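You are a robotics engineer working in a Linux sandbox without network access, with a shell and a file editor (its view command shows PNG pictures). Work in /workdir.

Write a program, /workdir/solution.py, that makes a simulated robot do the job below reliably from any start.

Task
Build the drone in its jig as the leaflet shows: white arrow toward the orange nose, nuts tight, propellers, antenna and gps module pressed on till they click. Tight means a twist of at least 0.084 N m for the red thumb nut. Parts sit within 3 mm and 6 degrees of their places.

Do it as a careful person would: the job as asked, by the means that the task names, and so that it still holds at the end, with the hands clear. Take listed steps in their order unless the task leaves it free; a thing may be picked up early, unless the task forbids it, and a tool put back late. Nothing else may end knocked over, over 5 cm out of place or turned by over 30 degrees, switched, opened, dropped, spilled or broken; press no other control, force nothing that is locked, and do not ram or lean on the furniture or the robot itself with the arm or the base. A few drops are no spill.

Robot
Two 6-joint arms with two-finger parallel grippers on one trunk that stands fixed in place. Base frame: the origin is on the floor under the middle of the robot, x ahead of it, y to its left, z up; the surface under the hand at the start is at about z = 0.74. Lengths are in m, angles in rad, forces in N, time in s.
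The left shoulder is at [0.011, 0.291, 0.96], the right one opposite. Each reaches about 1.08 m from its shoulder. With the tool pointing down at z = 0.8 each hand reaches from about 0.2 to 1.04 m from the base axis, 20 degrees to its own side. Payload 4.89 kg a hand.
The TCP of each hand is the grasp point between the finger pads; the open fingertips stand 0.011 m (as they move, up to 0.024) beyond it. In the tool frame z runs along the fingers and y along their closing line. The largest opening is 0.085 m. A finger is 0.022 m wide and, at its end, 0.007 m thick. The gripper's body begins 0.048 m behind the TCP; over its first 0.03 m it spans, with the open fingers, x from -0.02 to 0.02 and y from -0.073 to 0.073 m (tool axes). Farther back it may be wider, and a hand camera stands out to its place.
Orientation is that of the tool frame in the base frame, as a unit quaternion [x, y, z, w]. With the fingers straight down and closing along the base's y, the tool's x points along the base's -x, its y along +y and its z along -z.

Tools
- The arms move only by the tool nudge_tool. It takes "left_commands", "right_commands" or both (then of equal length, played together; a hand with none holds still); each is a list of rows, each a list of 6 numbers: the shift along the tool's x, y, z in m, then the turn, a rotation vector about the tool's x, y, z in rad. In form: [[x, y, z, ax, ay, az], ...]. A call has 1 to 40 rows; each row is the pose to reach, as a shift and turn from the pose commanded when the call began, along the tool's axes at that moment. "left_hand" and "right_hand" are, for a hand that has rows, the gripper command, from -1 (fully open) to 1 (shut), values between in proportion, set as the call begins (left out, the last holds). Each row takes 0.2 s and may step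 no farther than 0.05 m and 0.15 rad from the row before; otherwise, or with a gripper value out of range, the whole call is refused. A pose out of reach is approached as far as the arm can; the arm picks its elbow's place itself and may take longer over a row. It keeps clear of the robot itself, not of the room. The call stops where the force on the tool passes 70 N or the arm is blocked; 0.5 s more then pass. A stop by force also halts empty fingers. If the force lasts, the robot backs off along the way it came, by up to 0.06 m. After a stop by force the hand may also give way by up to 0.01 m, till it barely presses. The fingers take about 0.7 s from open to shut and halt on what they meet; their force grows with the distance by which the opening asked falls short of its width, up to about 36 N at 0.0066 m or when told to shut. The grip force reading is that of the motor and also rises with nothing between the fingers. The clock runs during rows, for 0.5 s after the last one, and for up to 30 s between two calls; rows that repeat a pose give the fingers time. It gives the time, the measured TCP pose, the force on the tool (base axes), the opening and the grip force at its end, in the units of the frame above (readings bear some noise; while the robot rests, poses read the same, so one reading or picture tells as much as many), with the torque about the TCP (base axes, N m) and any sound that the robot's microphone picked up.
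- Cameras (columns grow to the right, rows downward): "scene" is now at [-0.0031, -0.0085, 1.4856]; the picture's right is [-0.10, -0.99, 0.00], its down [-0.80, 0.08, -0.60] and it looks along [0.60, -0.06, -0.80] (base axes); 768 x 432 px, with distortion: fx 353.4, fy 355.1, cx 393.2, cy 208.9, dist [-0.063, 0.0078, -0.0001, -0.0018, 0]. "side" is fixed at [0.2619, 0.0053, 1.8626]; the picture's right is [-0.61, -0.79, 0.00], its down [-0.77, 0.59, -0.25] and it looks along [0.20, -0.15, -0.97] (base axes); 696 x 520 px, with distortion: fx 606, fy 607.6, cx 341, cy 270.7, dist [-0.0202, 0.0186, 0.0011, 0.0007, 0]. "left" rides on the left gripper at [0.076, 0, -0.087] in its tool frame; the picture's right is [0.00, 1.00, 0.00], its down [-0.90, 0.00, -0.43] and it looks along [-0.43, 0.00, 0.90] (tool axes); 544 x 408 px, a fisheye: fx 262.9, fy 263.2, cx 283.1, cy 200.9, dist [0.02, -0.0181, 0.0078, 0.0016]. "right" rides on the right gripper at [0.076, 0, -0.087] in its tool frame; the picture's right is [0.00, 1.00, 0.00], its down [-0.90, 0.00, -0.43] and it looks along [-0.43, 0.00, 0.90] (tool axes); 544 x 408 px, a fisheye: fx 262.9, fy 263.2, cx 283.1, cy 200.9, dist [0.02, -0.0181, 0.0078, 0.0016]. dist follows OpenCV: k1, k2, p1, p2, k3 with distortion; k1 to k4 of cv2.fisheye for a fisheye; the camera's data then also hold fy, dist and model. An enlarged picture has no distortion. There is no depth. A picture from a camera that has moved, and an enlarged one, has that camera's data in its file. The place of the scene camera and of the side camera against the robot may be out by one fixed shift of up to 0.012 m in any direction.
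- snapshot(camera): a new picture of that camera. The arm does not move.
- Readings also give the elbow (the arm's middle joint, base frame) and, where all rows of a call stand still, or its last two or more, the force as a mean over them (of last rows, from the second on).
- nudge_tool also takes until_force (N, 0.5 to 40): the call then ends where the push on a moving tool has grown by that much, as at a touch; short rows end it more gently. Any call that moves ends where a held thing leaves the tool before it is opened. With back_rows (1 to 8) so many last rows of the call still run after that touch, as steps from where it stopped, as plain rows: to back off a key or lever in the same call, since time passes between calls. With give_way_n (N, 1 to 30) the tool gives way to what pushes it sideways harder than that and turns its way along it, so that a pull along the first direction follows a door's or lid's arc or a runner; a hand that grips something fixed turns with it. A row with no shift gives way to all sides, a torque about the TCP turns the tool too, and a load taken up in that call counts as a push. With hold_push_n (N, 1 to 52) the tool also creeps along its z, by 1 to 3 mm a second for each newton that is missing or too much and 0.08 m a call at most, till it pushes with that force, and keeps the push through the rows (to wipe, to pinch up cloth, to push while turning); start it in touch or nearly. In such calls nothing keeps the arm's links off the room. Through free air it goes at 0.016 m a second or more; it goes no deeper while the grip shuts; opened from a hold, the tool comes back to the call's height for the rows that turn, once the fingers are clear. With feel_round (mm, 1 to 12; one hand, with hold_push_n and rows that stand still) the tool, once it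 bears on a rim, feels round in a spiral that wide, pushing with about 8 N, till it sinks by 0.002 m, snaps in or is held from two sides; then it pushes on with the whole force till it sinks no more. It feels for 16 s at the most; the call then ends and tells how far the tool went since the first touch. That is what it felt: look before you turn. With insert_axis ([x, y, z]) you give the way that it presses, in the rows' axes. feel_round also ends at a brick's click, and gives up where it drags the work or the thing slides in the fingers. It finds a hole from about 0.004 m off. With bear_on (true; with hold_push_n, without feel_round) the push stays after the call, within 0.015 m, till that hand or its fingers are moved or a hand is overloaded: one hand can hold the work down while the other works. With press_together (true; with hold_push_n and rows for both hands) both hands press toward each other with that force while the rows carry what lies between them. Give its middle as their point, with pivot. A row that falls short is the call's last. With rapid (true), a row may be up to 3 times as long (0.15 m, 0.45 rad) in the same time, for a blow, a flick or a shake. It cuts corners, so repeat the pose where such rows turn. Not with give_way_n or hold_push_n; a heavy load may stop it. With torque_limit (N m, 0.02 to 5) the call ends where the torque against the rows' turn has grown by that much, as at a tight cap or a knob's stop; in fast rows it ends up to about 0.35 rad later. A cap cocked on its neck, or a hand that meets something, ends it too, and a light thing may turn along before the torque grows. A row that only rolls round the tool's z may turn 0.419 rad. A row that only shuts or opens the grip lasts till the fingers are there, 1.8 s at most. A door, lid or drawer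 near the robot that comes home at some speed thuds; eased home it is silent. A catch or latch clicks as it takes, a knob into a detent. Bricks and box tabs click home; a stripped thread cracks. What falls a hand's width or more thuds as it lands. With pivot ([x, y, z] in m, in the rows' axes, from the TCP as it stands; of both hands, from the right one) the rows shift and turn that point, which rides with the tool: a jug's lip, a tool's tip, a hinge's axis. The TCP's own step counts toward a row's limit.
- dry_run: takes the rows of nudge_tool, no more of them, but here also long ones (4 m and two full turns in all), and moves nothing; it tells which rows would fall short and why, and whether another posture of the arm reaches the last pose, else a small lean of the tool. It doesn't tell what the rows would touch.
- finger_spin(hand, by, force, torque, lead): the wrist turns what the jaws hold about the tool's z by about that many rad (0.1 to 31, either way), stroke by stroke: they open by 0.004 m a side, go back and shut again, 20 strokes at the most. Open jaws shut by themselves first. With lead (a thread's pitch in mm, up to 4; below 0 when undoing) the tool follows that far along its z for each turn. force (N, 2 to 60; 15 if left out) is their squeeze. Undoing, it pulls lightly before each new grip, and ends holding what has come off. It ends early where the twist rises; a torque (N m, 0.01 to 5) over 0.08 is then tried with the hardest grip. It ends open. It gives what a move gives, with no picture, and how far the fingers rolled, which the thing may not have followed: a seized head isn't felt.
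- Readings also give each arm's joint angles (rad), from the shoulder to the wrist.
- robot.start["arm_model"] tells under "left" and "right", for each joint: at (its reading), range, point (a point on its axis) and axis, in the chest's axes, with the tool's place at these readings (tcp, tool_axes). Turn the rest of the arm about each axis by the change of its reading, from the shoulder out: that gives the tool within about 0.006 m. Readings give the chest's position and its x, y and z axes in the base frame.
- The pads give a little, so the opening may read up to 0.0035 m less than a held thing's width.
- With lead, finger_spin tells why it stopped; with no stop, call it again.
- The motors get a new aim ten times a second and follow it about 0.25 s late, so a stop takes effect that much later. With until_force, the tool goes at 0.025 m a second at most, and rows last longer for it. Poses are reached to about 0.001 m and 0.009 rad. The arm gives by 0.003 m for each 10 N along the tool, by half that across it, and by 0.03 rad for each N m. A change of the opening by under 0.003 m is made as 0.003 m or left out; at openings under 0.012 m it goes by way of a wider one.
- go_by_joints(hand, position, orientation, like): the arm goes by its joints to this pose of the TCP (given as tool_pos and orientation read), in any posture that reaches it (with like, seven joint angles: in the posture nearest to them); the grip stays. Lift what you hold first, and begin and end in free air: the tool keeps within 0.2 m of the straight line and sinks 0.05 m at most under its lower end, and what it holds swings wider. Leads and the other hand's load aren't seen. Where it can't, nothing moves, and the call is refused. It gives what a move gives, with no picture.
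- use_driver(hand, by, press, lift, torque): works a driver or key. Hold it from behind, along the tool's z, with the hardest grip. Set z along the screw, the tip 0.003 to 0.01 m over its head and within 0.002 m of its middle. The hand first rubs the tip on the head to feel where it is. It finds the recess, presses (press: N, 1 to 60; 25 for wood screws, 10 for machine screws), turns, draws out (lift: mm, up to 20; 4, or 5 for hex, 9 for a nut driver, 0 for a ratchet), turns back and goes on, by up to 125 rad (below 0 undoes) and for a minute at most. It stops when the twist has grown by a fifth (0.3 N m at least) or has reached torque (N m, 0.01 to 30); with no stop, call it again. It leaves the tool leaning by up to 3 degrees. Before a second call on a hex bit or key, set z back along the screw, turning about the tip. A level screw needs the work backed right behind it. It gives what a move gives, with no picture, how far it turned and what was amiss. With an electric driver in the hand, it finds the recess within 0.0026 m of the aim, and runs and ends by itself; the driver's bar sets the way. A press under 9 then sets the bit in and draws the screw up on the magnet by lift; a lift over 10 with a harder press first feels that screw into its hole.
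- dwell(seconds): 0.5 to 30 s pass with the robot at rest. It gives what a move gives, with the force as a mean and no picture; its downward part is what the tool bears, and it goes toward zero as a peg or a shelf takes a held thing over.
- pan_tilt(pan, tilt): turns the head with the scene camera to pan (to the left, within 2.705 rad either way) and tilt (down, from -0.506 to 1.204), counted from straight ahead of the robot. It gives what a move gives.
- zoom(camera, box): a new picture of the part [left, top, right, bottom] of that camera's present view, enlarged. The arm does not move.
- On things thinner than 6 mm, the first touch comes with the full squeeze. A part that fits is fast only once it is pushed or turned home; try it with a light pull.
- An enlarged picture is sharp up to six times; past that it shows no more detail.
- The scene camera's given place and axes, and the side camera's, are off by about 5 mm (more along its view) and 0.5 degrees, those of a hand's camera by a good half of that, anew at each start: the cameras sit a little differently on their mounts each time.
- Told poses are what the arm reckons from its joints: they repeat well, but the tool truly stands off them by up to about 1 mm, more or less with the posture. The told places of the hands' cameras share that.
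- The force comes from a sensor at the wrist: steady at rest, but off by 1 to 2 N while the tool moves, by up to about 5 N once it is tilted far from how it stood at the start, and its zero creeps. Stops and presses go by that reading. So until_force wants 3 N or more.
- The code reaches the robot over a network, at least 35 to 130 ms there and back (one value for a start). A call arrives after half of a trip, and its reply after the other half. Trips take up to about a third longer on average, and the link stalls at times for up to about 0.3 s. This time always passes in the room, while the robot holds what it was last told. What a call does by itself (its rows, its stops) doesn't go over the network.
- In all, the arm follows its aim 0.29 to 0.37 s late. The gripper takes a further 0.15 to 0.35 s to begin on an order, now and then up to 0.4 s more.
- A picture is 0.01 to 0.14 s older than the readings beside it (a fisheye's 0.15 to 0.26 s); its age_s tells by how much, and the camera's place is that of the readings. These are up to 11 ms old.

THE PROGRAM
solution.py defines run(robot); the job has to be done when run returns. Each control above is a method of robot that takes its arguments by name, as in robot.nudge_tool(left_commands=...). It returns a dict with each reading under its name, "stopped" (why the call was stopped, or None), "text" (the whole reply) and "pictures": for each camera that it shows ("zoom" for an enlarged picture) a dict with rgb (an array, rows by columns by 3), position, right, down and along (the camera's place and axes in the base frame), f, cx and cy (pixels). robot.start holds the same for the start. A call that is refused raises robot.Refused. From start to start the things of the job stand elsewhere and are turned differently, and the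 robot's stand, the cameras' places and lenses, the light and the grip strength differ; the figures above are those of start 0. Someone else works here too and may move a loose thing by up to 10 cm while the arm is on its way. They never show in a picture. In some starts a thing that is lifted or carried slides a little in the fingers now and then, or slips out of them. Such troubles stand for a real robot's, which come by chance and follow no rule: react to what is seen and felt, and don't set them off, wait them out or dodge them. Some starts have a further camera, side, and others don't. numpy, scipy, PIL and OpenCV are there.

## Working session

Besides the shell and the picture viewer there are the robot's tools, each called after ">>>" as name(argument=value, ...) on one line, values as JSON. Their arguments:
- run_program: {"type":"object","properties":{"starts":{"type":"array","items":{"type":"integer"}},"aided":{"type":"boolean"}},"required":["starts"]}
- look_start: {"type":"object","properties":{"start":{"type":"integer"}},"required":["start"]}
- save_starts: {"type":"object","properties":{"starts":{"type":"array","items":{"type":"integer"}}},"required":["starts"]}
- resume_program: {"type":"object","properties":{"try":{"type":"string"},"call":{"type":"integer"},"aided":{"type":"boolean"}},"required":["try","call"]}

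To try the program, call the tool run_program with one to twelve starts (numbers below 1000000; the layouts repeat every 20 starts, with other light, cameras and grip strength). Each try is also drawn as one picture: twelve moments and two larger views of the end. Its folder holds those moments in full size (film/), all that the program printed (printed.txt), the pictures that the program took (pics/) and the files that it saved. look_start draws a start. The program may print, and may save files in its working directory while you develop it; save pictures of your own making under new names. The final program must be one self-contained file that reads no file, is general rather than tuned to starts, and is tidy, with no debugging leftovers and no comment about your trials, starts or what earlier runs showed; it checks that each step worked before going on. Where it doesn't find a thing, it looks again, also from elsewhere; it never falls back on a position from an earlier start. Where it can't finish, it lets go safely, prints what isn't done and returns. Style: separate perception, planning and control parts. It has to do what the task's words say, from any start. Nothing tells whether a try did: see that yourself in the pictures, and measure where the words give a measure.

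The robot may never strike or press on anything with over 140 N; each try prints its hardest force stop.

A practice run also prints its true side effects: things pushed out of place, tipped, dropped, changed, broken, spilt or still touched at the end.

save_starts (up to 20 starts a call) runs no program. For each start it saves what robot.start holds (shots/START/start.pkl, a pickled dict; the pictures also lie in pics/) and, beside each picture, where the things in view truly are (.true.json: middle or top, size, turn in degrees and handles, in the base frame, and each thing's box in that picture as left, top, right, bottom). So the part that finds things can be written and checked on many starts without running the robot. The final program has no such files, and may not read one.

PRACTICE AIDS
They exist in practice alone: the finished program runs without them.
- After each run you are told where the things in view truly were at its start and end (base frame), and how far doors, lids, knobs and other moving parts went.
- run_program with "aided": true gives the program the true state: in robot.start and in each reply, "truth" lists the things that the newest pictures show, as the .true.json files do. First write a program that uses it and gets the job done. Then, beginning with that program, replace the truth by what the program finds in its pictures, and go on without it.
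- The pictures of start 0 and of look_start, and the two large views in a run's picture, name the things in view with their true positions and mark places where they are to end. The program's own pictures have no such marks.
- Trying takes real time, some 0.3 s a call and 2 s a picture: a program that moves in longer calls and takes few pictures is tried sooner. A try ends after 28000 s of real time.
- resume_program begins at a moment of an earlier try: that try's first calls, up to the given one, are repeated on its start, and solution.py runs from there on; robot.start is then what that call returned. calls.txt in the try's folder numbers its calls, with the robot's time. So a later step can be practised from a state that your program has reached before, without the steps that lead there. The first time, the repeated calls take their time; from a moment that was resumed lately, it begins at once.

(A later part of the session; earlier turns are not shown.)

```bash
cd /workdir; cat src/c_perception.py
```

```text
# ======================================================================================
# Perception
# ======================================================================================

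LEAST_LIKENESS = 0.25
MAT_TINT = np.array([0.69, 0.86, 1.0], np.float32)
HUES = {        # middle and half width of the hue in degrees, least and greatest saturation
    "red": (0, 13, 0.30, 2), "orange": (24, 11, 0.50, 2), "tan": (29, 14, 0.22, 0.62),
    "yellow": (55, 14, 0.45, 2), "green": (132, 30, 0.20, 2), "teal": (177, 14, 0.30, 2),
    "blue": (226, 18, 0.43, 2), "purple": (274, 26, 0.18, 2), "pink": (331, 15, 0.25, 2),
    "mat": (205, 16, 0.15, 0.47), "wood": (36, 14, 0.14, 0.62),
}


def ramp(value, middle, width):
    return np.clip((value - middle) / width + 0.5, 0, 1)


class View:
    """One picture with its camera, and the gripper that stands in front of it."""

    def __init__(self, picture, mount, tool, opening, bias=(0, 0, 0)):
        self.rgb = np.asarray(picture["rgb"])
        self.size = np.array(self.rgb.shape[1::-1])
        self.focal = np.array([picture["f"], picture.get("fy", picture["f"])])
        self.centre = np.array([picture["cx"], picture["cy"]])
        self.fisheye = picture["dist"] if picture.get("model") == "fisheye" else None
        self.told = shift(*1000 * np.asarray(picture["position"]) + bias)
        axes = np.array([picture["right"], picture["down"], picture["along"]]).T
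        self.told[:3, :3] = Rotation.from_matrix(axes).as_matrix()
        self.mount = mount
        self.tool, self.gripper = tool, gripper_solids(opening)
        self.cache = {}

    @property
    def pose(self):
        return self.told @ self.mount

    @property
    def eye(self):
        return self.pose[:3, 3]

    def lens(self, local):
        """Pixels of points in the camera's axes."""
        if self.fisheye is None:
            return local[:, :2] / np.maximum(local[:, 2:], 1) * self.focal + self.centre
        off_axis = np.maximum(np.hypot(local[:, 0], local[:, 1]), 1e-9)
        angle = np.arctan2(off_axis, local[:, 2])
        angle = angle * np.polyval(np.r_[self.fisheye[::-1], 1], np.minimum(angle, 1.3) ** 2)
        return local[:, :2] * (angle / off_axis)[:, None] * self.focal + self.centre

    def project(self, points):
        return self.lens(apply(inverse(self.pose), np.atleast_2d(points)))

    def ray(self, pixel):
        return self.pose[:3, :3] @ np.r_[(pixel - self.centre) / self.focal, 1]

    def on_level(self, pixel, z):
        ray = self.ray(pixel)
        return self.eye + ray * (z - self.eye[2]) / ray[2]

    def depth(self, point):
        return apply(inverse(self.pose), point)[2]

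    def covers(self, pixels, margin=2):
        return ((pixels >= margin) & (pixels <= self.size - 1 - margin)).all(axis=1)

    def cached(self, key, make):
        if key not in self.cache:
            self.cache[key] = make()
        return self.cache[key]

    def lab(self):
        return self.cached("lab", lambda: cv2.GaussianBlur(
            cv2.cvtColor(self.rgb.astype(np.float32) / 255, cv2.COLOR_RGB2Lab), (0, 0), 0.9))

    def gain(self):
        """Channel gains that give the mat its true tint and a brightness of one."""
        sample = self.rgb[::6, ::6].astype(np.float32) / 255
        hue, saturation, value = cv2.split(cv2.cvtColor(sample, cv2.COLOR_RGB2HSV))
        mat = (hue > 190) & (hue < 222) & (saturation > 0.18) & (saturation < 0.5) & (value > 0.3)
        if mat.mean() < 0.04:
            return np.full(3, 1.3, np.float32)
        return MAT_TINT / np.median(sample[mat], axis=0)

    def hsv(self, step):
        small = cv2.resize(self.rgb[:self.size[1] // step * step, :self.size[0] // step * step],
                           tuple(self.size // step), interpolation=cv2.INTER_AREA)
        balanced = small.astype(np.float32) / 255 * self.cached("gain", self.gain)
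        return cv2.split(cv2.cvtColor(balanced, cv2.COLOR_RGB2HSV))

    def blind(self, step):
        """Where the gripper hides the scene, in the picture reduced by step."""
        mask = np.zeros(tuple(self.size // step)[::-1], np.uint8)
        for solid in self.gripper:
            fill_hull(mask, (self.project(apply(self.tool, solid.corners)) + 0.5) / step - 0.5, 1)
        return mask > 0

    def colour(self, name, step=1):
        """How much each pixel of the picture, reduced by step, has this colour (0 to 1)."""
        def make():
            hue, saturation, value = self.cached(("hsv", step), lambda: self.hsv(step))
            plain = 1 - ramp(saturation, 0.17, 0.10)
            if name == "grey":
                share = np.maximum(plain * (1 - ramp(value, 0.95, 0.2)), 1 - ramp(value, 0.30, 0.15))
            elif name == "silver":
                share = plain * ramp(value, 0.52, 0.2)
            elif name == "white":
                share = (1 - ramp(saturation, 0.22, 0.14)) * ramp(value, 0.72, 0.3)
            else:
                middle, width, least, most = HUES[name]
                share = ((1 - ramp(np.abs(wrap(hue - middle, 360)), width, 6)) * ramp(value, 0.16, 0.1)
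                         * ramp(saturation, least, 0.12) * (1 - ramp(saturation, most, 0.12)))
            return (share * ~self.cached(("blind", step), lambda: self.blind(step))).astype(np.float32)
        return self.cached((name, step), make)


def fill_hull(image, pixels, value):
    hull = cv2.convexHull(np.round(np.clip(pixels, -4000, 4000) * 8).astype(np.int32))
    cv2.fillConvexPoly(image, hull, value, cv2.LINE_8, 3)


def hidden(points, eye, place, solids):
    """Which points these solids, standing at place, hide from eye."""
    back = inverse(place)
    points, eye = apply(back, points), apply(back, eye)
    way = eye - points
    rise = np.where(np.abs(way[:, 2]) < 1e-6, 1e-6, way[:, 2])
    covered = np.zeros(len(points), bool)
    for solid in solids:
        middle = solid.outline.mean(axis=0)
        spokes = solid.outline - middle
        lengths = np.linalg.norm(spokes, axis=1, keepdims=True)
        a, b = (solid.bottom + 0.1 - points[:, 2]) / rise, (solid.top - 0.1 - points[:, 2]) / rise
        enter, leave = np.maximum(np.minimum(a, b), 0.002), np.minimum(np.maximum(a, b), 1)
        starts, ends = (points[:, :2] + way[:, :2] * t[:, None] for t in (enter, leave))
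        near = np.linalg.norm((starts + ends) / 2 - middle, axis=1) < (
            lengths.max() + np.linalg.norm(ends - starts, axis=1) / 2)
        test = np.flatnonzero((leave > enter) & near & ~covered)
        if len(test) and solid.top - solid.bottom > 0.3:
            covered[test] = crosses(middle + spokes * (1 - 0.25 / lengths), starts[test], ends[test])
    return covered


# Rough poses: slide a drawing of the part over the picture's colours.

def slide(view, shape, place, slack):
    """The best likeness of the part within slack of place, at the same height, and that pose."""
    middle = apply(place, shape.key_point)
    depth = view.depth(middle)
    step = max(1, int(round(view.focal[0] / depth / (1.2 if shape.key_radius > 9 else 2.0))))
    scale = view.focal[0] / depth / step
    to_camera = inverse(view.pose) @ place
    outlines = [(view.lens(apply(to_camera, solid.corners)) + 0.5) / step - 0.5 for solid in shape.solids]
    rim, margin = max(2, int(3 * scale)), int(np.ceil(slack * scale))
    corner = np.floor(np.vstack(outlines).min(axis=0)).astype(int) - rim
    size = np.ceil(np.vstack(outlines).max(axis=0)).astype(int) + rim + 1 - corner
    if depth < 40 or size.max() > 600:
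        return 0.0, place
    colours = list(dict.fromkeys(solid.colour for solid in shape.solids))
    drawing = np.zeros(size[::-1], np.uint8)
    layers = list(zip(shape.solids, outlines))
    for solid, outline in layers if inverse(to_camera)[2, 3] > 0 else layers[::-1]:
        fill_hull(drawing, outline - corner, 1 + colours.index(solid.colour))
    around = (cv2.dilate(drawing, np.ones((2 * rim + 1,) * 2, np.uint8)) > 0) & (drawing == 0)
    window = np.array([[1, 0, corner[0] - margin], [0, 1, corner[1] - margin]], float)
    likeness, total = 0.0, 1e-9
    for index, colour in enumerate(colours):
        own = drawing == index + 1
        if colour is None or not own.any():
            continue
        weight = np.sqrt(own.sum()) * (1.5 if colour == shape.key_colour else 1)
        template = own / own.sum() - 0.8 * around / around.sum()
        patch = cv2.warpAffine(view.colour(colour, step), window, tuple(size + 2 * margin),
                               flags=cv2.INTER_NEAREST | cv2.WARP_INVERSE_MAP)
        likeness = likeness + weight * cv2.matchTemplate(patch, template.astype(np.float32), cv2.TM_CCORR)
        total += weight
    if np.ndim(likeness) == 0:
        return 0.0, place
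    _, best, _, where = cv2.minMaxLoc(likeness)
    pixel = view.project(middle)[0] + (np.array(where) - margin) * step
    return best / total, shift(*(view.on_level(pixel, middle[2]) - middle)) @ place


def turned_about(place, point, turn):
    """The pose turned by a rotation vector (base axes) about a point of the part."""
    pivot = apply(place, point)
    return shift(*pivot) @ pose(turn=turn) @ shift(*-pivot) @ place


def polish(view, shape, likeness, place, free):
    """Climb to the best likeness by turning the part; if free, also by tipping it."""
    for angle in (0.1, 0.05, 0.025):
        turns = [place[:3, 2] * angle] if shape.symmetry else []
        turns += [place[:3, axis] * angle * 2 for axis in (0, 1) if free]
        for turn in turns:
            for sign in (1, -1):
                for _ in range(3):
                    tried = slide(view, shape, turned_about(place, shape.key_point, sign * turn), 3)
                    if tried[0] <= likeness + 0.002:
                        break
                    likeness, place = tried
    return likeness, place


def key_patches(view, shape):
    """Middles of the patches that have the part's telling colour and size, the clearest first."""
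    z = MAT_Z + shape.rest + shape.key_point[2]
    scale = view.focal[0] / view.depth(view.on_level(view.size / 2, z))
    step = max(1, int(shape.key_radius * scale / 5))
    share, radius = view.colour(shape.key_colour, step), shape.key_radius * scale / step
    peak = cv2.GaussianBlur(share, (0, 0), 0.7 * radius) - cv2.GaussianBlur(share, (0, 0), 1.8 * radius)
    tops = (peak == cv2.dilate(peak, np.ones((int(radius) * 2 + 1,) * 2))) & (peak > 0.05)
    rows, columns = np.nonzero(tops)
    return [(peak[r, c], view.on_level((np.array([c, r]) + 0.5) * step - 0.5, z))
            for r, c in sorted(zip(rows, columns), key=lambda rc: -peak[rc])]


def recognise(view, shape, point, keep=1):
    """The likeliest poses of a part standing upright with its telling patch at point."""
    headings = np.arange(0, 2 * np.pi / shape.symmetry, np.pi / 12) if shape.symmetry else [0.0]
    tries = [slide(view, shape, shift(*point) @ spin(a) @ pitch(shape.leans[len(shape.leans) // 2])
                   @ shift(*-np.array(shape.key_point)), 0.6 * shape.key_radius) for a in headings]
    scores = np.array([likeness for likeness, _ in tries])
    peaks = np.flatnonzero((scores >= np.roll(scores, 1)) & (scores >= np.roll(scores, -1)))
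    return [polish(view, shape, *tries[k], free=False) for k in sorted(peaks, key=lambda k: -scores[k])[:keep]]


# Exact poses: draw the part's edges onto the edges in the pictures.

@dataclass
class Fit:
    pose: np.ndarray
    support: float      # share of the visible edge points that lie on an edge of the picture
    seen: int           # number of visible edge points


def edge_offsets(view, pixels, normals, scales, reach):
    """For each point, the offsets (mm) and strengths of the clearest edges across it."""
    span = int(2.5 * reach * np.median(scales)) + 3
    offsets = np.arange(-span, span + 0.1, 0.5)
    along = turned(normals, np.pi / 2)[:, None]
    line = (pixels[:, None] + offsets[:, None] * normals[:, None]).astype(np.float32)
    profile = sum(cv2.remap(view.lab(), (line + side * along).astype(np.float32), None, cv2.INTER_LINEAR,
                            borderMode=cv2.BORDER_REPLICATE) for side in (-1.5, 0, 1.5)) / 3
    slope = np.linalg.norm(profile[:, 2:] - profile[:, :-2], axis=2)
    before, here, after = slope[:, :-2], slope[:, 1:-1], slope[:, 2:]
    strength = np.where((here >= before) & (here > after) & (here > 0.8), here, 0)
    exact = offsets[2:-2] + 0.25 * (before - after) / np.minimum(before - 2 * here + after, -1e-6)
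    best = np.argsort(-strength, axis=1)[:, :5]
    return (np.take_along_axis(exact, best, 1) / scales[:, None],
            np.minimum(np.take_along_axis(strength, best, 1), 8) ** 2)


def edge_terms(view, shape, place, shown, reach):
    """Edges found near the part's, and how a change of its pose or the camera's mount moves these."""
    to_camera = inverse(view.pose) @ place
    points, tangents = (a[shown] for a in shape.edges(inverse(to_camera)[:3, 3]))
    local = apply(to_camera, points)
    pixels = view.lens(local)
    along = view.lens(apply(to_camera, points + 0.1 * tangents)) - pixels
    normals = turned(along / np.maximum(np.linalg.norm(along, axis=1, keepdims=True), 1e-9), np.pi / 2)
    offsets, strengths = edge_offsets(view, pixels, normals, view.focal[0] / local[:, 2], reach)
    pull = np.c_[normals, -(normals * local[:, :2]).sum(axis=1) / local[:, 2]]
    own = pull @ to_camera[:3, :3]
    return offsets, strengths, np.c_[own, np.cross(points - shape.middle, own), -pull, -np.cross(local, pull)]


def visible_edges(view, shape, place, others):
    points, tangents = shape.edges(apply(inverse(place), view.eye))
    points = apply(place, points)
    sight = points - view.eye
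    end_on = np.abs((tangents @ place[:3, :3].T * sight).sum(axis=1)) > 0.97 * np.linalg.norm(sight, axis=1)
    shown = view.covers(view.project(points)) & ~end_on
    for where, solids in [(place, shape.solids), (view.tool, view.gripper), *others]:
        shown[shown] = ~hidden(points[shown], view.eye, where, solids)
    return shown


def edge_pixels(view, shape, place, others=()):
    points = shape.edges(apply(inverse(place), view.eye))[0]
    return view.project(apply(place, points[visible_edges(view, shape, place, others)]))


def fit_edges(views, shape, guess, spread, reach=1.2, others=(), mount_spread=None):
    """The pose near guess at which the part's edges lie on those of the pictures.

    spread tells how far off guess may be (sideways, upward, in tilt, in heading); others are
    the poses and solids of things that may hide it.  With mount_spread, the mount of the views'
    camera is corrected as well.
    """
    doubt = np.r_[np.array(spread)[[0, 0, 1, 2, 2, 3]], np.repeat(mount_spread or (1e-6, 1e-8), 3)]
    firmness, moved, place = np.diag(doubt ** -2.0), np.zeros(12), guess
    stages = [r for r in (3.0, 2.0, 1.2, 0.8, 0.5, 0.35, 0.22, 0.15) if r <= reach]
    for stage, width in enumerate(stages):
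        if stage in (0, len(stages) - 3):
            shown = [visible_edges(view, shape, place, others) for view in views]
        terms = [edge_terms(v, shape, place, s, width) for v, s in zip(views, shown) if s.any()]
        if not terms:
            return Fit(guess, 0.0, 0)
        offsets, strengths, slopes = (np.vstack(column) for column in zip(*terms))
        change = np.zeros(12)
        for _ in range(6):
            belief = strengths * np.exp(-0.5 * ((offsets - (slopes @ change)[:, None]) / width) ** 2)
            belief /= belief.sum(axis=1, keepdims=True) + 3
            noise = max(0.3, width) ** 2
            change = np.linalg.solve((slopes.T * belief.sum(axis=1)) @ slopes / noise + firmness,
                                     slopes.T @ (belief * offsets).sum(axis=1) / noise - firmness @ moved)
        moved += change
        place = place @ shift(*shape.middle) @ twist(change[:6]) @ shift(*-shape.middle)
        for view in views if mount_spread else []:
            view.mount = view.mount @ twist(change[6:])
    on_edge = (np.abs(offsets - (slopes @ change)[:, None]) < 0.22) & (strengths > 1.5)
    return Fit(place, float(on_edge.any(axis=1).mean()), len(offsets))


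def sighted(views, shape, guess, slack):
    """The rough pose of a part within slack of guess; with two views, at the height where both see it."""
    likeness, rough = polish(views[-1], shape, *slide(views[-1], shape, guess, slack), free=False)
    if len(views) > 1:
        keys = [apply(slide(view, shape, rough, slack)[1], shape.key_point) for view in views]
        across = [np.eye(3) - np.outer(ray, ray) / (ray @ ray) for ray in (k - v.eye for k, v in zip(keys, views))]
        meeting = np.linalg.solve(sum(across) + 1e-3 * np.eye(3), sum(a @ k for a, k in zip(across, keys)) + 1e-3 * keys[-1])
        rough = shift(*meeting - apply(rough, shape.key_point)) @ rough
    return likeness, rough


def locate(views, shape, guess, slack, others=()):
    """The exact pose of a loose part within slack of guess: lying as usual if that fits, else tipped."""
    likeness, rough = sighted(views, shape, guess, slack)
    if likeness < LEAST_LIKENESS:
        return Fit(guess, 0.0, 0)
    pivot = np.array(shape.key_point)
    level = shift(*apply(rough, pivot)) @ spin(heading(rough))

    def best(starts, tilt):
        fits = [fit_edges(views, shape, start, (2, 3, tilt, 0.05), 2.0, others) for start in starts]
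        return max(fits, key=lambda fit: fit.support)

    usual = best([level @ pitch(a) @ shift(*-pivot) for a in shape.leans], 0.1 if shape.radius > 25 else 0.01)
    if usual.support > 0.78:
        return usual
    tips = [level @ pose(turn=(*axis, 0)) @ shift(*-pivot) for a in (0.25, 0.6) for axis in circle(0, 0, a, 6)]
    tips = sorted((polish(views[-1], shape, *slide(views[-1], shape, tip, 4), free=True) for tip in tips),
                  key=lambda tried: -tried[0])
    tipped = best([guess, rough] + [place for _, place in tips[:4]], 0.1)
    return tipped if tipped.support > usual.support + 0.06 else usual


def locate_held(view, shape, guess):
    """The pose of a part in the fingers: as it was gripped if that fits, else slid between the pads."""
    turning = 0.02 if shape.symmetry in (1, 4) else 1e-4
    firm = fit_edges([view], shape, guess, (1, 0.3, 0.04 if shape.symmetry in (1, 4) else 0.004, turning), 2.0)
    if firm.support > 0.7:
        return firm
    pads = view.tool @ shift(z=18)
    slips = [pads @ shift(x, 0, z) @ pitch(angle) @ inverse(pads) @ guess
             for x in (-5, -2.5, 0, 2.5, 5) for z in (0, 3, 6) for angle in (-0.3, -0.15, 0, 0.15, 0.3)]
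    slips = sorted(slips, key=lambda slip: -slide(view, shape, slip, 0)[0])[:8]
    slid = max((fit_edges([view], shape, slip, (1.5, 1.5, 0.08, turning), 2.0) for slip in [guess, *slips]),
               key=lambda fit: fit.support)
    return slid if slid.support > firm.support + 0.08 else firm


def calibrate(views, guess):
    """The base plate's pose and the camera's mount, from pictures taken all around the plate."""
    seen = []
    for view in views:
        _, rough = polish(view, FRAME, *slide(view, FRAME, guess, 12), free=False)
        seen.append(fit_edges([view], FRAME, rough, (3, 3, 0.03, 0.05)).pose)

    def misfit(x):
        back = inverse(seen[0] @ twist(x[:6]))
        gaps = [untwist(back @ view.told @ twist(x[6:]) @ inverse(view.pose) @ place)
                for view, place in zip(views, seen)]
        return np.r_[(np.array(gaps) * [1, 1, 0.5, 100, 100, 200]).ravel(), x[6:] * np.repeat([0.03, 15], 3)]

    x = least_squares(misfit, np.zeros(12)).x
    for view in views:
        view.mount = twist(x[6:])
    return fit_edges(views, FRAME, seen[0] @ twist(x[:6]), (3, 3, 0.002, 0.05), 0.5, mount_spread=(3, 0.006))


# The bench: the mat, the parts on and around it, and whatever else stands there.

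@dataclass(eq=False)
class Item:
    shape: Shape
    pose: np.ndarray
    mounted: bool = False

    @property
    def key(self):
        return apply(self.pose, self.shape.key_point)


def joined(carrier, items):
    """A shape, in the carrier's axes, that has the edges of these items too."""
    shape = copy(carrier.shape)
    for item in items:
        place, rods = inverse(carrier.pose) @ item.pose, item.shape.rods
        shape.edge(apply(place, item.shape.points), item.shape.tangents @ place[:3, :3].T)
        shape.rods = np.vstack([shape.rods, np.c_[apply(place, rods[:, :3]), rods[:, 3:6] @ place[:3, :3].T, rods[:, 6]]])
    return shape


def grid(low, high, cell):
    """Middles of the cells of a map, indexed by x and y."""
    return np.stack(np.meshgrid(*(np.arange(a, b, cell) for a, b in zip(low, high)), indexing="ij"), axis=-1)


def sample(image, pixels):
    columns, rows = np.clip(np.round(pixels), 0, np.array(image.shape[::-1]) - 1).astype(int).T
    return image[rows, columns]


def find_mat(views, otherwise):
    """The four corners of the blue mat, if the views show it."""
    cells = grid((150, -1000), (1300, 1000), 4.0)
    points, blue = at_height(cells.reshape(-1, 2), MAT_Z), np.zeros(cells.shape[:2], bool)
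    for view in views:
        pixels = view.project(points)
        blue |= (view.covers(pixels) & (sample(view.colour("mat"), pixels) > 0.5)).reshape(blue.shape)
    blue = cv2.morphologyEx(blue.astype(np.uint8), cv2.MORPH_OPEN, np.ones((5, 5)))
    count, labels, stats, _ = cv2.connectedComponentsWithStats(cv2.morphologyEx(blue, cv2.MORPH_CLOSE, np.ones((9, 9))))
    if count < 2 or stats[1:, cv2.CC_STAT_AREA].max() < 3000:
        return otherwise
    largest = labels == 1 + stats[1:, cv2.CC_STAT_AREA].argmax()
    return cv2.boxPoints(cv2.minAreaRect(cells[largest].astype(np.float32))).astype(float)


def find_items(views, shape, known, allowed):
    """Parts of this shape that aren't among the known items, with their likeness, the best first."""
    def is_new(point, items):
        return all(apart(point, item.key) > 0.8 * max(shape.key_radius, item.shape.key_radius) + 2 for item in items)

    sightings = []
    for view in views:
        points = [point for _, point in key_patches(view, shape) if allowed(point) and is_new(point, known)]
        for point in points[:shape.count + 2]:
            sightings += recognise(view, shape, point)
    found = []
    for likeness, place in sorted(sightings, key=lambda sighting: -sighting[0]):
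        item = Item(shape, place)
        if likeness > LEAST_LIKENESS and is_new(item.key, known + [other for _, other in found]):
            found.append((likeness, item))
    return found


class Bench:
    """What is where: the items, and a map of the heights around them."""

    CELL = 2.0

    def __init__(self, mat):
        self.mat, self.items = mat, []
        self.misses, self.failed_grips = [], []     # sightings that a close look didn't confirm; tool poses
        self.low = mat.min(axis=0) - 240
        self.cells = grid(self.low, mat.max(axis=0) + 240, self.CELL)
        on_mat = inside(mat, self.cells.reshape(-1, 2)).reshape(self.cells.shape[:2]).astype(np.uint8)
        self.inland = self.CELL * cv2.distanceTransform(on_mat, cv2.DIST_L2, 3)     # distance to the mat's edge
        self.floor = np.where(on_mat, MAT_Z, TABLE_Z).astype(np.float32)
        self.clutter = on_mat == 0

    def near_mat(self, point):
        return cv2.pointPolygonTest(self.mat.astype(np.float32), tuple(map(float, point[:2])), True) > -150

    def loose(self, shape=None):
        return [item for item in self.items if not item.mounted and shape in (None, item.shape)]

    def covers(self, besides, near):
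        """Poses and solids of the other items near a pose: they may hide a part there."""
        return [(item.pose, item.shape.solids) for item in self.items
                if item is not besides and apart(item.pose, near) < 150]

    def take_stock(self, views, known=()):
        """Find anew all parts that are still needed, besides the known ones."""
        self.items = [item for item in self.items if item.mounted] + list(known)
        for shape in PARTS:
            needed = shape.count - sum(item.shape is shape for item in self.items)
            if needed > 0:
                found = find_items(views, shape, self.items, self.near_mat)
                found.sort(key=lambda sighting: 0.2 * self.times_missed(sighting[1]) - sighting[0])
                self.items += [item for _, item in found[:needed]]
        self.note_clutter(views)

    def times_missed(self, item):
        return sum(miss.shape is item.shape and apart(miss.key, item.key) < 8 for miss in self.misses)

    def note_clutter(self, views):
        """Mark where the nearest picture shows neither bare mat or table nor one of the items."""
        points = np.dstack([self.cells, self.floor]).reshape(-1, 3)
        nearest = np.full(len(points), np.inf)
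        for view in views:
            drawn = np.zeros_like(view.blind(2), np.uint8)
            for item in self.items:
                for solid in item.shape.solids:
                    fill_hull(drawn, view.project(apply(item.pose, solid.corners)) / 2, 1)
            pixels, distance = view.project(points), np.linalg.norm(points - view.eye, axis=1)
            shown = np.flatnonzero(view.covers(pixels) & ~sample(view.blind(2), pixels / 2) & (distance < nearest))
            explained, mat, wood = (sample(image, pixels[shown] / 2) > 0.3 for image in (
                cv2.dilate(drawn, np.ones((5, 5))), view.colour("mat", 2), view.colour("wood", 2)))
            self.clutter.flat[shown] = ~(explained | mat | wood & (self.inland.flat[shown] < 10))
            nearest[shown] = distance[shown]

    def heights(self, besides=()):
        """The height map without some items; clutter is taken to be the taller the wider it is."""
        clutter = cv2.morphologyEx(self.clutter.astype(np.uint8), cv2.MORPH_OPEN, np.ones((2, 2)))
        width = cv2.distanceTransform(cv2.morphologyEx(clutter, cv2.MORPH_CLOSE, np.ones((7, 7))), cv2.DIST_L2, 3)
        tallest = np.where(self.cells[..., 0] < self.mat[:, 0].min(), 0, 200)    # in front lies the room's floor
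        heights = self.floor + np.minimum(2.5 * self.CELL * width + 3 * (width > 0), tallest)
        layers = [apply(item.pose, solid.corners) for item in self.items if item not in besides
                  for solid in item.shape.solids]
        drawn = np.zeros_like(self.floor)
        for corners in sorted(layers, key=lambda corners: corners[:, 2].max()):
            fill_hull(drawn, self.index(corners), corners[:, 2].max())
        return np.maximum(heights, drawn).astype(np.float32)

    def index(self, points):
        return (points[:, 1::-1] - self.low[::-1]) / self.CELL

    def clearance(self, heights, points):
        """How far each point stands above the height map."""
        return points[:, 2] - sample(heights, self.index(points))
```

```bash
cd /workdir; cat src/d_planning.py src/e_control.py
```

```text
# ======================================================================================
# Planning
# ======================================================================================

DOWN = pose(turn=(np.pi, 0, 0))     # fingers down, camera toward +x
FINGER_GAP = 5.0                    # between each pad and a part before the fingers shut


class ArmModel:
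    """The joints of one arm, to tell which tool poses it reaches and how its wrist winds."""

    def __init__(self, start, name):
        model = start["arm_model"][name]
        chest = shift(*1000 * np.array(start["chest position"]))
        chest[:3, :3] = np.array(start["chest axes"]).T
        self.at, self.range = np.array(model["at"]), np.array(model["range"])
        self.points = apply(chest, 1000 * np.array(model["point"]))
        self.axes = np.array(model["axis"]) @ chest[:3, :3].T
        self.tool = shift(*1000 * np.array(model["tcp"]))
        self.tool[:3, :3] = np.array(model["tool_axes"]).T
        self.tool = chest @ self.tool

    def forward(self, joints):
        """The tool's pose, and how each joint shifts and turns it."""
        chain, axes, points = np.eye(4), [], []
        for point, axis, angle in zip(self.points, self.axes, joints - self.at):
            axes.append(chain[:3, :3] @ axis)
            points.append(apply(chain, point))
            chain = chain @ shift(*point) @ pose(turn=axis * angle) @ shift(*-point)
        tool = chain @ self.tool
        return tool, np.c_[np.cross(axes, tool[:3, 3] - points) / 500, axes].T

    def solve(self, target):
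        """The joint angles for a tool pose, or None if it is out of comfortable reach."""
        joints = self.at.copy()
        here = self.tool
        unwound = spin(wrap(heading(here) - heading(target)))
        target_here = shift(*target[:3, 3]) @ unwound @ shift(*-target[:3, 3]) @ target
        for goal in (target_here, target):
            for _ in range(25):
                tool, slopes = self.forward(joints)
                error = np.r_[(goal[:3, 3] - tool[:3, 3]) / 500,
                              Rotation.from_matrix(goal[:3, :3] @ tool[:3, :3].T).as_rotvec()]
                if np.abs(error).max() < 2e-3:
                    break
                change = np.linalg.solve(slopes.T @ slopes + 1e-3 * np.eye(len(joints)), slopes.T @ error)
                joints += change * min(1, 0.5 / np.abs(change).max())
            else:
                return None
            joints[-1] += self.winding * wrap(heading(target) - heading(goal))
        joints[-1] = wrap(joints[-1])
        margin = np.minimum(joints - self.range[:, 0], self.range[:, 1] - joints)
        return joints if (margin[np.any(self.axes, axis=1)] > 0.12).all() else None

    @property
    def winding(self):
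        """The way the last joint turns when the tool, pointing down, turns to the left."""
        return -np.sign(self.axes[-1] @ self.tool[:3, 2])

    def turn_to(self, here, joints, target):
        """The turn about the vertical from here to target that keeps the wrist within its range."""
        turn = wrap(heading(target) - heading(here))
        goal = self.solve(target)
        if goal is None:
            return turn
        needed = self.winding * (goal[-1] - joints[-1])
        return needed + wrap(turn - needed)


def tool_down(position, side):
    """Fingers straight down at position, with the camera standing toward side."""
    return shift(*position) @ spin(side) @ DOWN


def tool_on(grip, lift=0.0):
    """The tool's pose in a part's axes."""
    return tool_down((grip.x, 0, grip.tips + tip_length(grip.width) + lift), grip.side)


def viewpoint(point, side, offset=(35, 0, 110)):
    """The tool pose, fingers down, in whose axes point lies at offset."""
    return tool_down(point, side) @ shift(*-np.array(offset, float))


def between(start, end, share, turn):
    """A pose on the way from start to end that turns by turn about the vertical."""
    rest = Rotation.from_matrix((spin(turn) @ start)[:3, :3].T @ end[:3, :3]).as_rotvec()
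    result = spin(share * turn) @ start @ pose(turn=share * rest)
    result[:3, 3] = start[:3, 3] + share * (end[:3, 3] - start[:3, 3])
    return result


def underside(solids, down, spacing=4.0):
    """Points along the edges of the solids' faces that look down (toward +z or -z)."""
    points = []
    for solid in solids:
        for a, b in zip(solid.outline, np.roll(solid.outline, -1, axis=0)):
            shares = np.linspace(0, 1, int(np.linalg.norm(b - a) / spacing) + 1, endpoint=False)[:, None]
            points.append(at_height(a + shares * (b - a), solid.top if down > 0 else solid.bottom))
        points.append(at_height(solid.outline.mean(axis=0), solid.top if down > 0 else solid.bottom))
    return np.vstack(points)


@lru_cache(maxsize=None)
def gripper_points(opening):
    camera = Solid(rectangle(22, 95, -22, 22), -110, -72, None)
    return underside(gripper_solids(opening) + [camera], +1)


@lru_cache(maxsize=None)
def part_points(shape):
    return underside(shape.solids, -1)


def crowding(bench, heights, tool, width):
    """A cost for how deep the fingers, opened around a part, reach into the height map."""
    points = apply(tool, gripper_points(round(width + 2 * FINGER_GAP)))
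    depth = np.clip(1.0 - bench.clearance(heights, points), 0, 8)
    return depth.max() + 0.2 * depth.sum()


def route(bench, heights, start, end, turn, points):
    """Poses from start to end that keep these points of the tool clear of the height map."""
    count = int(max(apart(start, end) / 15, abs(turn) / 0.15)) + 2
    poses = [between(start, end, share, turn) for share in np.linspace(0, 1, count)]
    widened = cv2.dilate(heights, np.ones((9, 9)))
    needed = np.array([p[2, 3] + max(0, 7 - bench.clearance(widened, apply(p, points)).min()) for p in poses])
    level = np.minimum(np.maximum.accumulate(needed), np.maximum.accumulate(needed[::-1])[::-1])
    level = np.maximum(level, np.maximum(np.r_[level[1:], level[-1]], np.r_[level[0], level[:-1]]))
    return [shift(z=z - p[2, 3]) @ p for p, z in zip(poses, level)] + [end]


def seat_turns(shape):
    """The turns about its axis with which a part fits its seat."""
    count = 12 if shape.symmetry in (0, 3) else shape.symmetry
    return [spin(2 * np.pi * k / count) for k in range(count)]


@dataclass
class Plan:
    hand: "Hand"
    item: Item
    grip: Grip
    lift: float
    place: Place            # None if the item is only to be put aside
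    turn: np.ndarray        # of the part about its axis, in its seat
    cost: float

    @property
    def held(self):
        """The part's pose in the tool's axes."""
        return inverse(tool_on(self.grip, self.lift))

    @property
    def seat(self):
        return seat_of(self.place) @ self.turn if self.place else self.item.pose


def seat_of(place):
    return place.carrier.item.pose @ place.seat


def on_its_way_in(item, place):
    """The seat, turned like the item, if the item is on its bolts, shaft or socket already."""
    offset = inverse(seat_of(place)) @ item.pose
    period = 2 * np.pi / item.shape.symmetry if item.shape.symmetry in (1, 4) else 1e-9
    twisted = wrap(heading(offset), period)
    if apart(offset, (0, 0)) < 2.5 and offset[2, 3] < place.depth - 2 and offset[2, 2] > 0.98 and abs(twisted) < 0.12:
        return seat_of(place) @ spin(heading(offset) - twisted)
    return None


def grip_options(bench, heights, item):
    """The grips of an item with their costs and lifts, the best first."""
    options = []
    for grip in item.shape.grips:
        cost, lift = min((crowding(bench, heights, item.pose @ tool_on(grip, lift), grip.width) + lift / 2, lift)
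                         for lift in np.linspace(0, grip.lift, 3))
        tool = item.pose @ tool_on(grip, lift)
        failures = sum(apart(tool, other) < 6 and abs(tool[:3, 1] @ other[:3, 1]) > 0.9 for other in bench.failed_grips)
        options.append((cost + grip.cost + 10 * failures + 0.4 * abs(wrap(heading(tool) - np.pi)), grip, lift))
    return sorted(options, key=lambda option: option[0])


def plan_move(bench, hands, item, places):
    """The best hand, grip and place for an item, or None if no hand reaches."""
    heights, plans = bench.heights([item]), []
    for cost, grip, lift in grip_options(bench, heights, item)[:8]:
        pick = item.pose @ tool_on(grip, lift)
        for place in places:
            for turn in seat_turns(item.shape) if place else [None]:
                put = seat_of(place) @ turn @ tool_on(grip, lift) if place else pick
                total = cost + crowding(bench, heights, put, grip.width - 3) + 0.6 * abs(wrap(heading(put) - np.pi))
                plans += [(Plan(hand, item, grip, lift, place, turn, total + hand.effort(pick)), pick, put)
                          for hand in hands]
    for plan, pick, put in sorted(plans, key=lambda entry: entry[0].cost)[:80]:
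        if all(plan.hand.arm.solve(shift(z=z) @ tool) is not None for tool in (pick, put) for z in (0, 90)):
            return plan
    return None


def choose(bench, hands, items, places, jig):
    """The best plan for any of the items: free places first, and items that lie near the jig."""
    plans = []
    for item in dict.fromkeys(items):
        own = [place for place in places if place is None or place.shape is item.shape]
        begun = [place for place in own if place and on_its_way_in(item, place) is not None]
        crowds = {place: len(set(in_the_way(bench, place)) - {item}) if place else 0 for place in begun or own}
        plan = plan_move(bench, hands, item, [place for place in crowds if crowds[place] == min(crowds.values())])
        if plan:
            plan.cost += 20 * crowds[plan.place] + apart(item.pose, jig) / 50 - 1000 * len(begun)
            plans.append(plan)
    return min(plans, key=lambda plan: plan.cost, default=None)


def in_the_way(bench, place, margin=14):
    """The loose items that lie under or close to the part of a place."""
    if place.fastening != "rest":
        return []
    outline = apply(seat_of(place), part_points(place.shape))[:, :2]
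    return [item for item in bench.loose() if apart(item.pose, seat_of(place)) < 200 and item.shape is not ANTENNA
            and cdist(outline, apply(item.pose, part_points(item.shape))[:, :2]).min() < margin]


def look_back(setbacks):
    """How far back from the mat's middle to survey it; after setbacks, from other places."""
    return (0, 0, 70, -60)[setbacks % 4]


def free_spot(bench, item, jig):
    """The nearest pose on the mat, away from the drone, where an item has room all around."""
    middle = item.shape.middle
    radius = np.linalg.norm((item.shape.corners - middle)[:, :2], axis=1).max()
    bare = (bench.heights([item]) == MAT_Z) & (bench.inland > 15)
    room = bench.CELL * cv2.distanceTransform(bare.astype(np.uint8), cv2.DIST_L2, 3) - radius
    from_jig = np.linalg.norm(bench.cells - jig[:2, 3], axis=2) - radius
    cost = (np.linalg.norm(bench.cells - apply(item.pose, middle)[:2], axis=2)
            + 20 * np.maximum(22 - room, 0) + 20 * np.maximum(135 - from_jig, 0))
    x, y = bench.cells.reshape(-1, 2)[cost.argmin()]
    resting = shift(x, y) @ spin(heading(item.pose)) @ pitch(item.shape.leans[len(item.shape.leans) // 2]) @ shift(*-middle)
    return shift(z=MAT_Z - apply(resting, item.shape.corners)[:, 2].min()) @ resting


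# ======================================================================================
# Control
# ======================================================================================

class Mishap(Exception):
    """A step didn't work out; it may be tried again."""


class Rig:
    """The robot and its newest readings."""

    def __init__(self, robot):
        self.robot, self.readings = robot, dict(robot.start)
        self.hands = [Hand(self, "left"), Hand(self, "right")]

    def call(self, name, **arguments):
        try:
            reply = getattr(self.robot, name)(**arguments)
        except self.robot.Refused as refusal:
            raise Mishap(f"{name} was refused: {refusal}") from refusal
        self.readings.update(reply)
        return reply


class Hand:
    """One arm with its gripper and camera."""

    def __init__(self, rig, name):
        self.rig, self.name = rig, name
        self.arm = ArmModel(rig.robot.start, name)
        self.side = np.sign(self.arm.points[0, 1])
        self.mount = np.eye(4)      # where the camera truly sits against its told place
        self.bias = np.zeros(3)     # where the tool truly stands against its told place
        self.lens = View(rig.robot.start["pictures"][name], self.mount, self.pose, self.opening)
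        self.item, self.held = None, None       # what the fingers hold, and its pose in the tool's axes

    def reading(self, key):
        return self.rig.readings[f"{self.name}_{key}"]

    @property
    def pose(self):
        matrix = shift(*1000 * np.array(self.reading("tool_pos")) + self.bias)
        matrix[:3, :3] = Rotation.from_quat(self.reading("orientation")).as_matrix()
        return matrix

    @property
    def opening(self):
        return 1000 * self.reading("grip_width")

    @property
    def force(self):
        return np.array(self.reading("ft_force"), float)

    def effort(self, tool):
        """A cost that grows with the reach to a pose."""
        return (apart(tool, self.arm.points[0]) / 500) ** 2

    def sight(self):
        """The camera's whole view from where the hand stands, without a picture."""
        view = copy(self.lens)
        view.told, view.mount = self.pose @ inverse(view.tool) @ view.told, self.mount
        view.tool, view.gripper = self.pose, gripper_solids(self.opening)
        return view

    def look(self, things, margin):
        """An enlarged picture of what can be seen of these items, with a margin (mm) around them."""
        view = self.sight()
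        pixels = np.vstack([view.project(apply(things[0].pose, things[0].shape.middle)),
                            *(edge_pixels(view, thing.shape, thing.pose) for thing in things)])
        low, high = pixels.min(axis=0), pixels.max(axis=0)
        scale = view.focal[0] / np.linalg.norm(things[0].key - view.eye)
        half = np.clip((high - low).max() / 2 + margin * scale, 45, 125)
        middle = np.clip((low + high) / 2, half, view.size - half)
        return self.zoom([*middle - half, *middle + half])

    def zoom(self, box):
        reply = self.rig.call("zoom", camera=self.name, box=[float(edge) for edge in box])
        return View(reply["pictures"]["zoom"], self.mount, self.pose, self.opening, self.bias)

    def nudge(self, rows, opening, **options):
        if opening is not None:
            options[f"{self.name}_hand"] = float(np.clip(1 - 2 * opening / MAX_OPENING, -1, 1))
        return self.rig.call("nudge_tool", **{f"{self.name}_commands": rows}, **options)

    def play(self, poses, opening=None, **options):
        """One call that takes the tool through these poses."""
        rows = np.array([untwist(inverse(self.pose) @ p) for p in poses]) * [1e-3, 1e-3, 1e-3, 1, 1, 1]
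        return self.nudge(rows.tolist(), opening, **options)

    def follow(self, corners, opening=None):
        """Go through free air along a line of poses, and come to rest at the last."""
        poses = paced([self.pose, *corners], 45 if self.item else 70, 0.3)
        poses += poses[-1:] * 2
        while poses:
            turns = [np.linalg.norm(untwist(inverse(self.pose) @ p)[3:]) for p in poses[:40]]
            count = next((k for k, turn in enumerate(turns) if turn > 2.9), len(turns))
            reply = self.play(poses[:count], opening, rapid=True)
            if reply["stopped"]:
                raise Mishap(f"the {self.name} hand was stopped: {reply['stopped']}")
            poses = poses[count:]
        if np.linalg.norm((self.pose - corners[-1])[:3, 3]) > 6:
            raise Mishap(f"the {self.name} hand fell short")

    def travel(self, bench, target, opening=None):
        """Go to a pose over whatever stands between."""
        here, points = self.pose, gripper_points(round(max(self.opening, opening or 0)))
        if self.item:
            points = np.vstack([points, apply(self.held, part_points(self.item.shape))])
        turn = self.arm.turn_to(here, np.array(self.reading("joint angles")), target)
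        self.follow(route(bench, bench.heights([self.item]), here, target, turn, points), opening)

    def advance(self, way, limit, pace=3.0):
        """Move straight by the vector way, pace mm a row, unless the push grows by limit first; end at ease."""
        count = min(int(np.linalg.norm(way) / pace) + 1, 40)
        poses = [shift(*way * share) @ self.pose for share in np.arange(1, count + 1) / count]
        reply = self.play(poses, until_force=limit)
        if self.item and self.opening < 3:
            raise Mishap(f"the {self.item.shape.name} has slipped out")
        lag = (poses[-1] - self.pose)[:3, 3]
        if not reply["stopped"] and np.linalg.norm(lag) > 1.5:
            self.play([shift(*-lag) @ self.pose])
        return reply

    def gap(self, seat):
        """How far the held part stands over its seat."""
        return (inverse(seat) @ self.pose @ self.held)[2, 3]

    def feel_round(self, way):
        """Press the held part along way and circle till it slips into its hole."""
        axis = self.pose[:3, :3].T @ way
        self.play([self.pose] * 2, hold_push_n=8, feel_round=2.5, insert_axis=axis.tolist())

    @property
    def roll_room(self):
        """How far the wrist may still roll about the tool's z, forward and back."""
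        return sorted(-self.arm.winding * (np.array([-2.82, 2.82]) - self.reading("joint angles")[-1]), reverse=True)

    def roll(self, angle, lead=0.0, opening=None, **options):
        """Set the fingers, then turn about the tool's z, going along it by lead for each full turn."""
        angles = [0.0] * (4 if opening else 0) + np.linspace(0, angle, int(abs(angle) / 0.41) + 2)[1:].tolist()
        return self.nudge([[0, 0, 1e-3 * lead * a / (2 * np.pi), 0, 0, a] for a in angles], opening, **options)

    def spin(self, angle, torque, lead):
        """Turn a nut stroke by stroke; tells how far the fingers rolled and whether the torque was reached."""
        reply = self.rig.call("finger_spin", hand=self.name, by=angle, force=20, torque=torque, lead=lead)
        return abs(reply["fingers rolled"]), "torque asked for" in (reply["stopped"] or "")

    def set_fingers(self, opening):
        return self.play([self.pose], opening)

    def let_go(self, distance):
        """Open the fingers a little and draw back."""
        if self.reading("grasp_force") > 2:
            self.set_fingers(min(self.opening + 8, MAX_OPENING))
        self.item = None
        self.follow([self.pose @ shift(z=-distance)])


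def paced(corners, longest, widest):
    """Rows along a line of poses, no longer and no wider than given, that stop at its sharp corners."""
    moves = np.array([untwist(inverse(a) @ b) for a, b in zip(corners, corners[1:])])
    steps = np.diff([corner[:3, 3] for corner in corners], axis=0)
    times = np.maximum(np.linalg.norm(steps, axis=1) / longest, np.linalg.norm(moves[:, 3:], axis=1) / widest)
    upright = [np.hypot(*step[:2]) < 0.2 * abs(step[2]) for step in steps]
    rows = []
    for _, leg in itertools.groupby(np.flatnonzero(times > 1e-3), key=lambda k: upright[k]):
        leg = list(leg)
        ends = np.cumsum(times[leg])
        for moment in np.linspace(0, ends[-1], int(np.ceil(ends[-1])) + 1)[1:]:
            n = min(np.searchsorted(ends, moment), len(leg) - 1)
            k, share = leg[n], 1 - (ends[n] - moment) / times[leg[n]]
            rows.append(corners[k] @ twist(share * moves[k]))
        rows.append(rows[-1])
    return rows[:-1] or corners[-1:]
```

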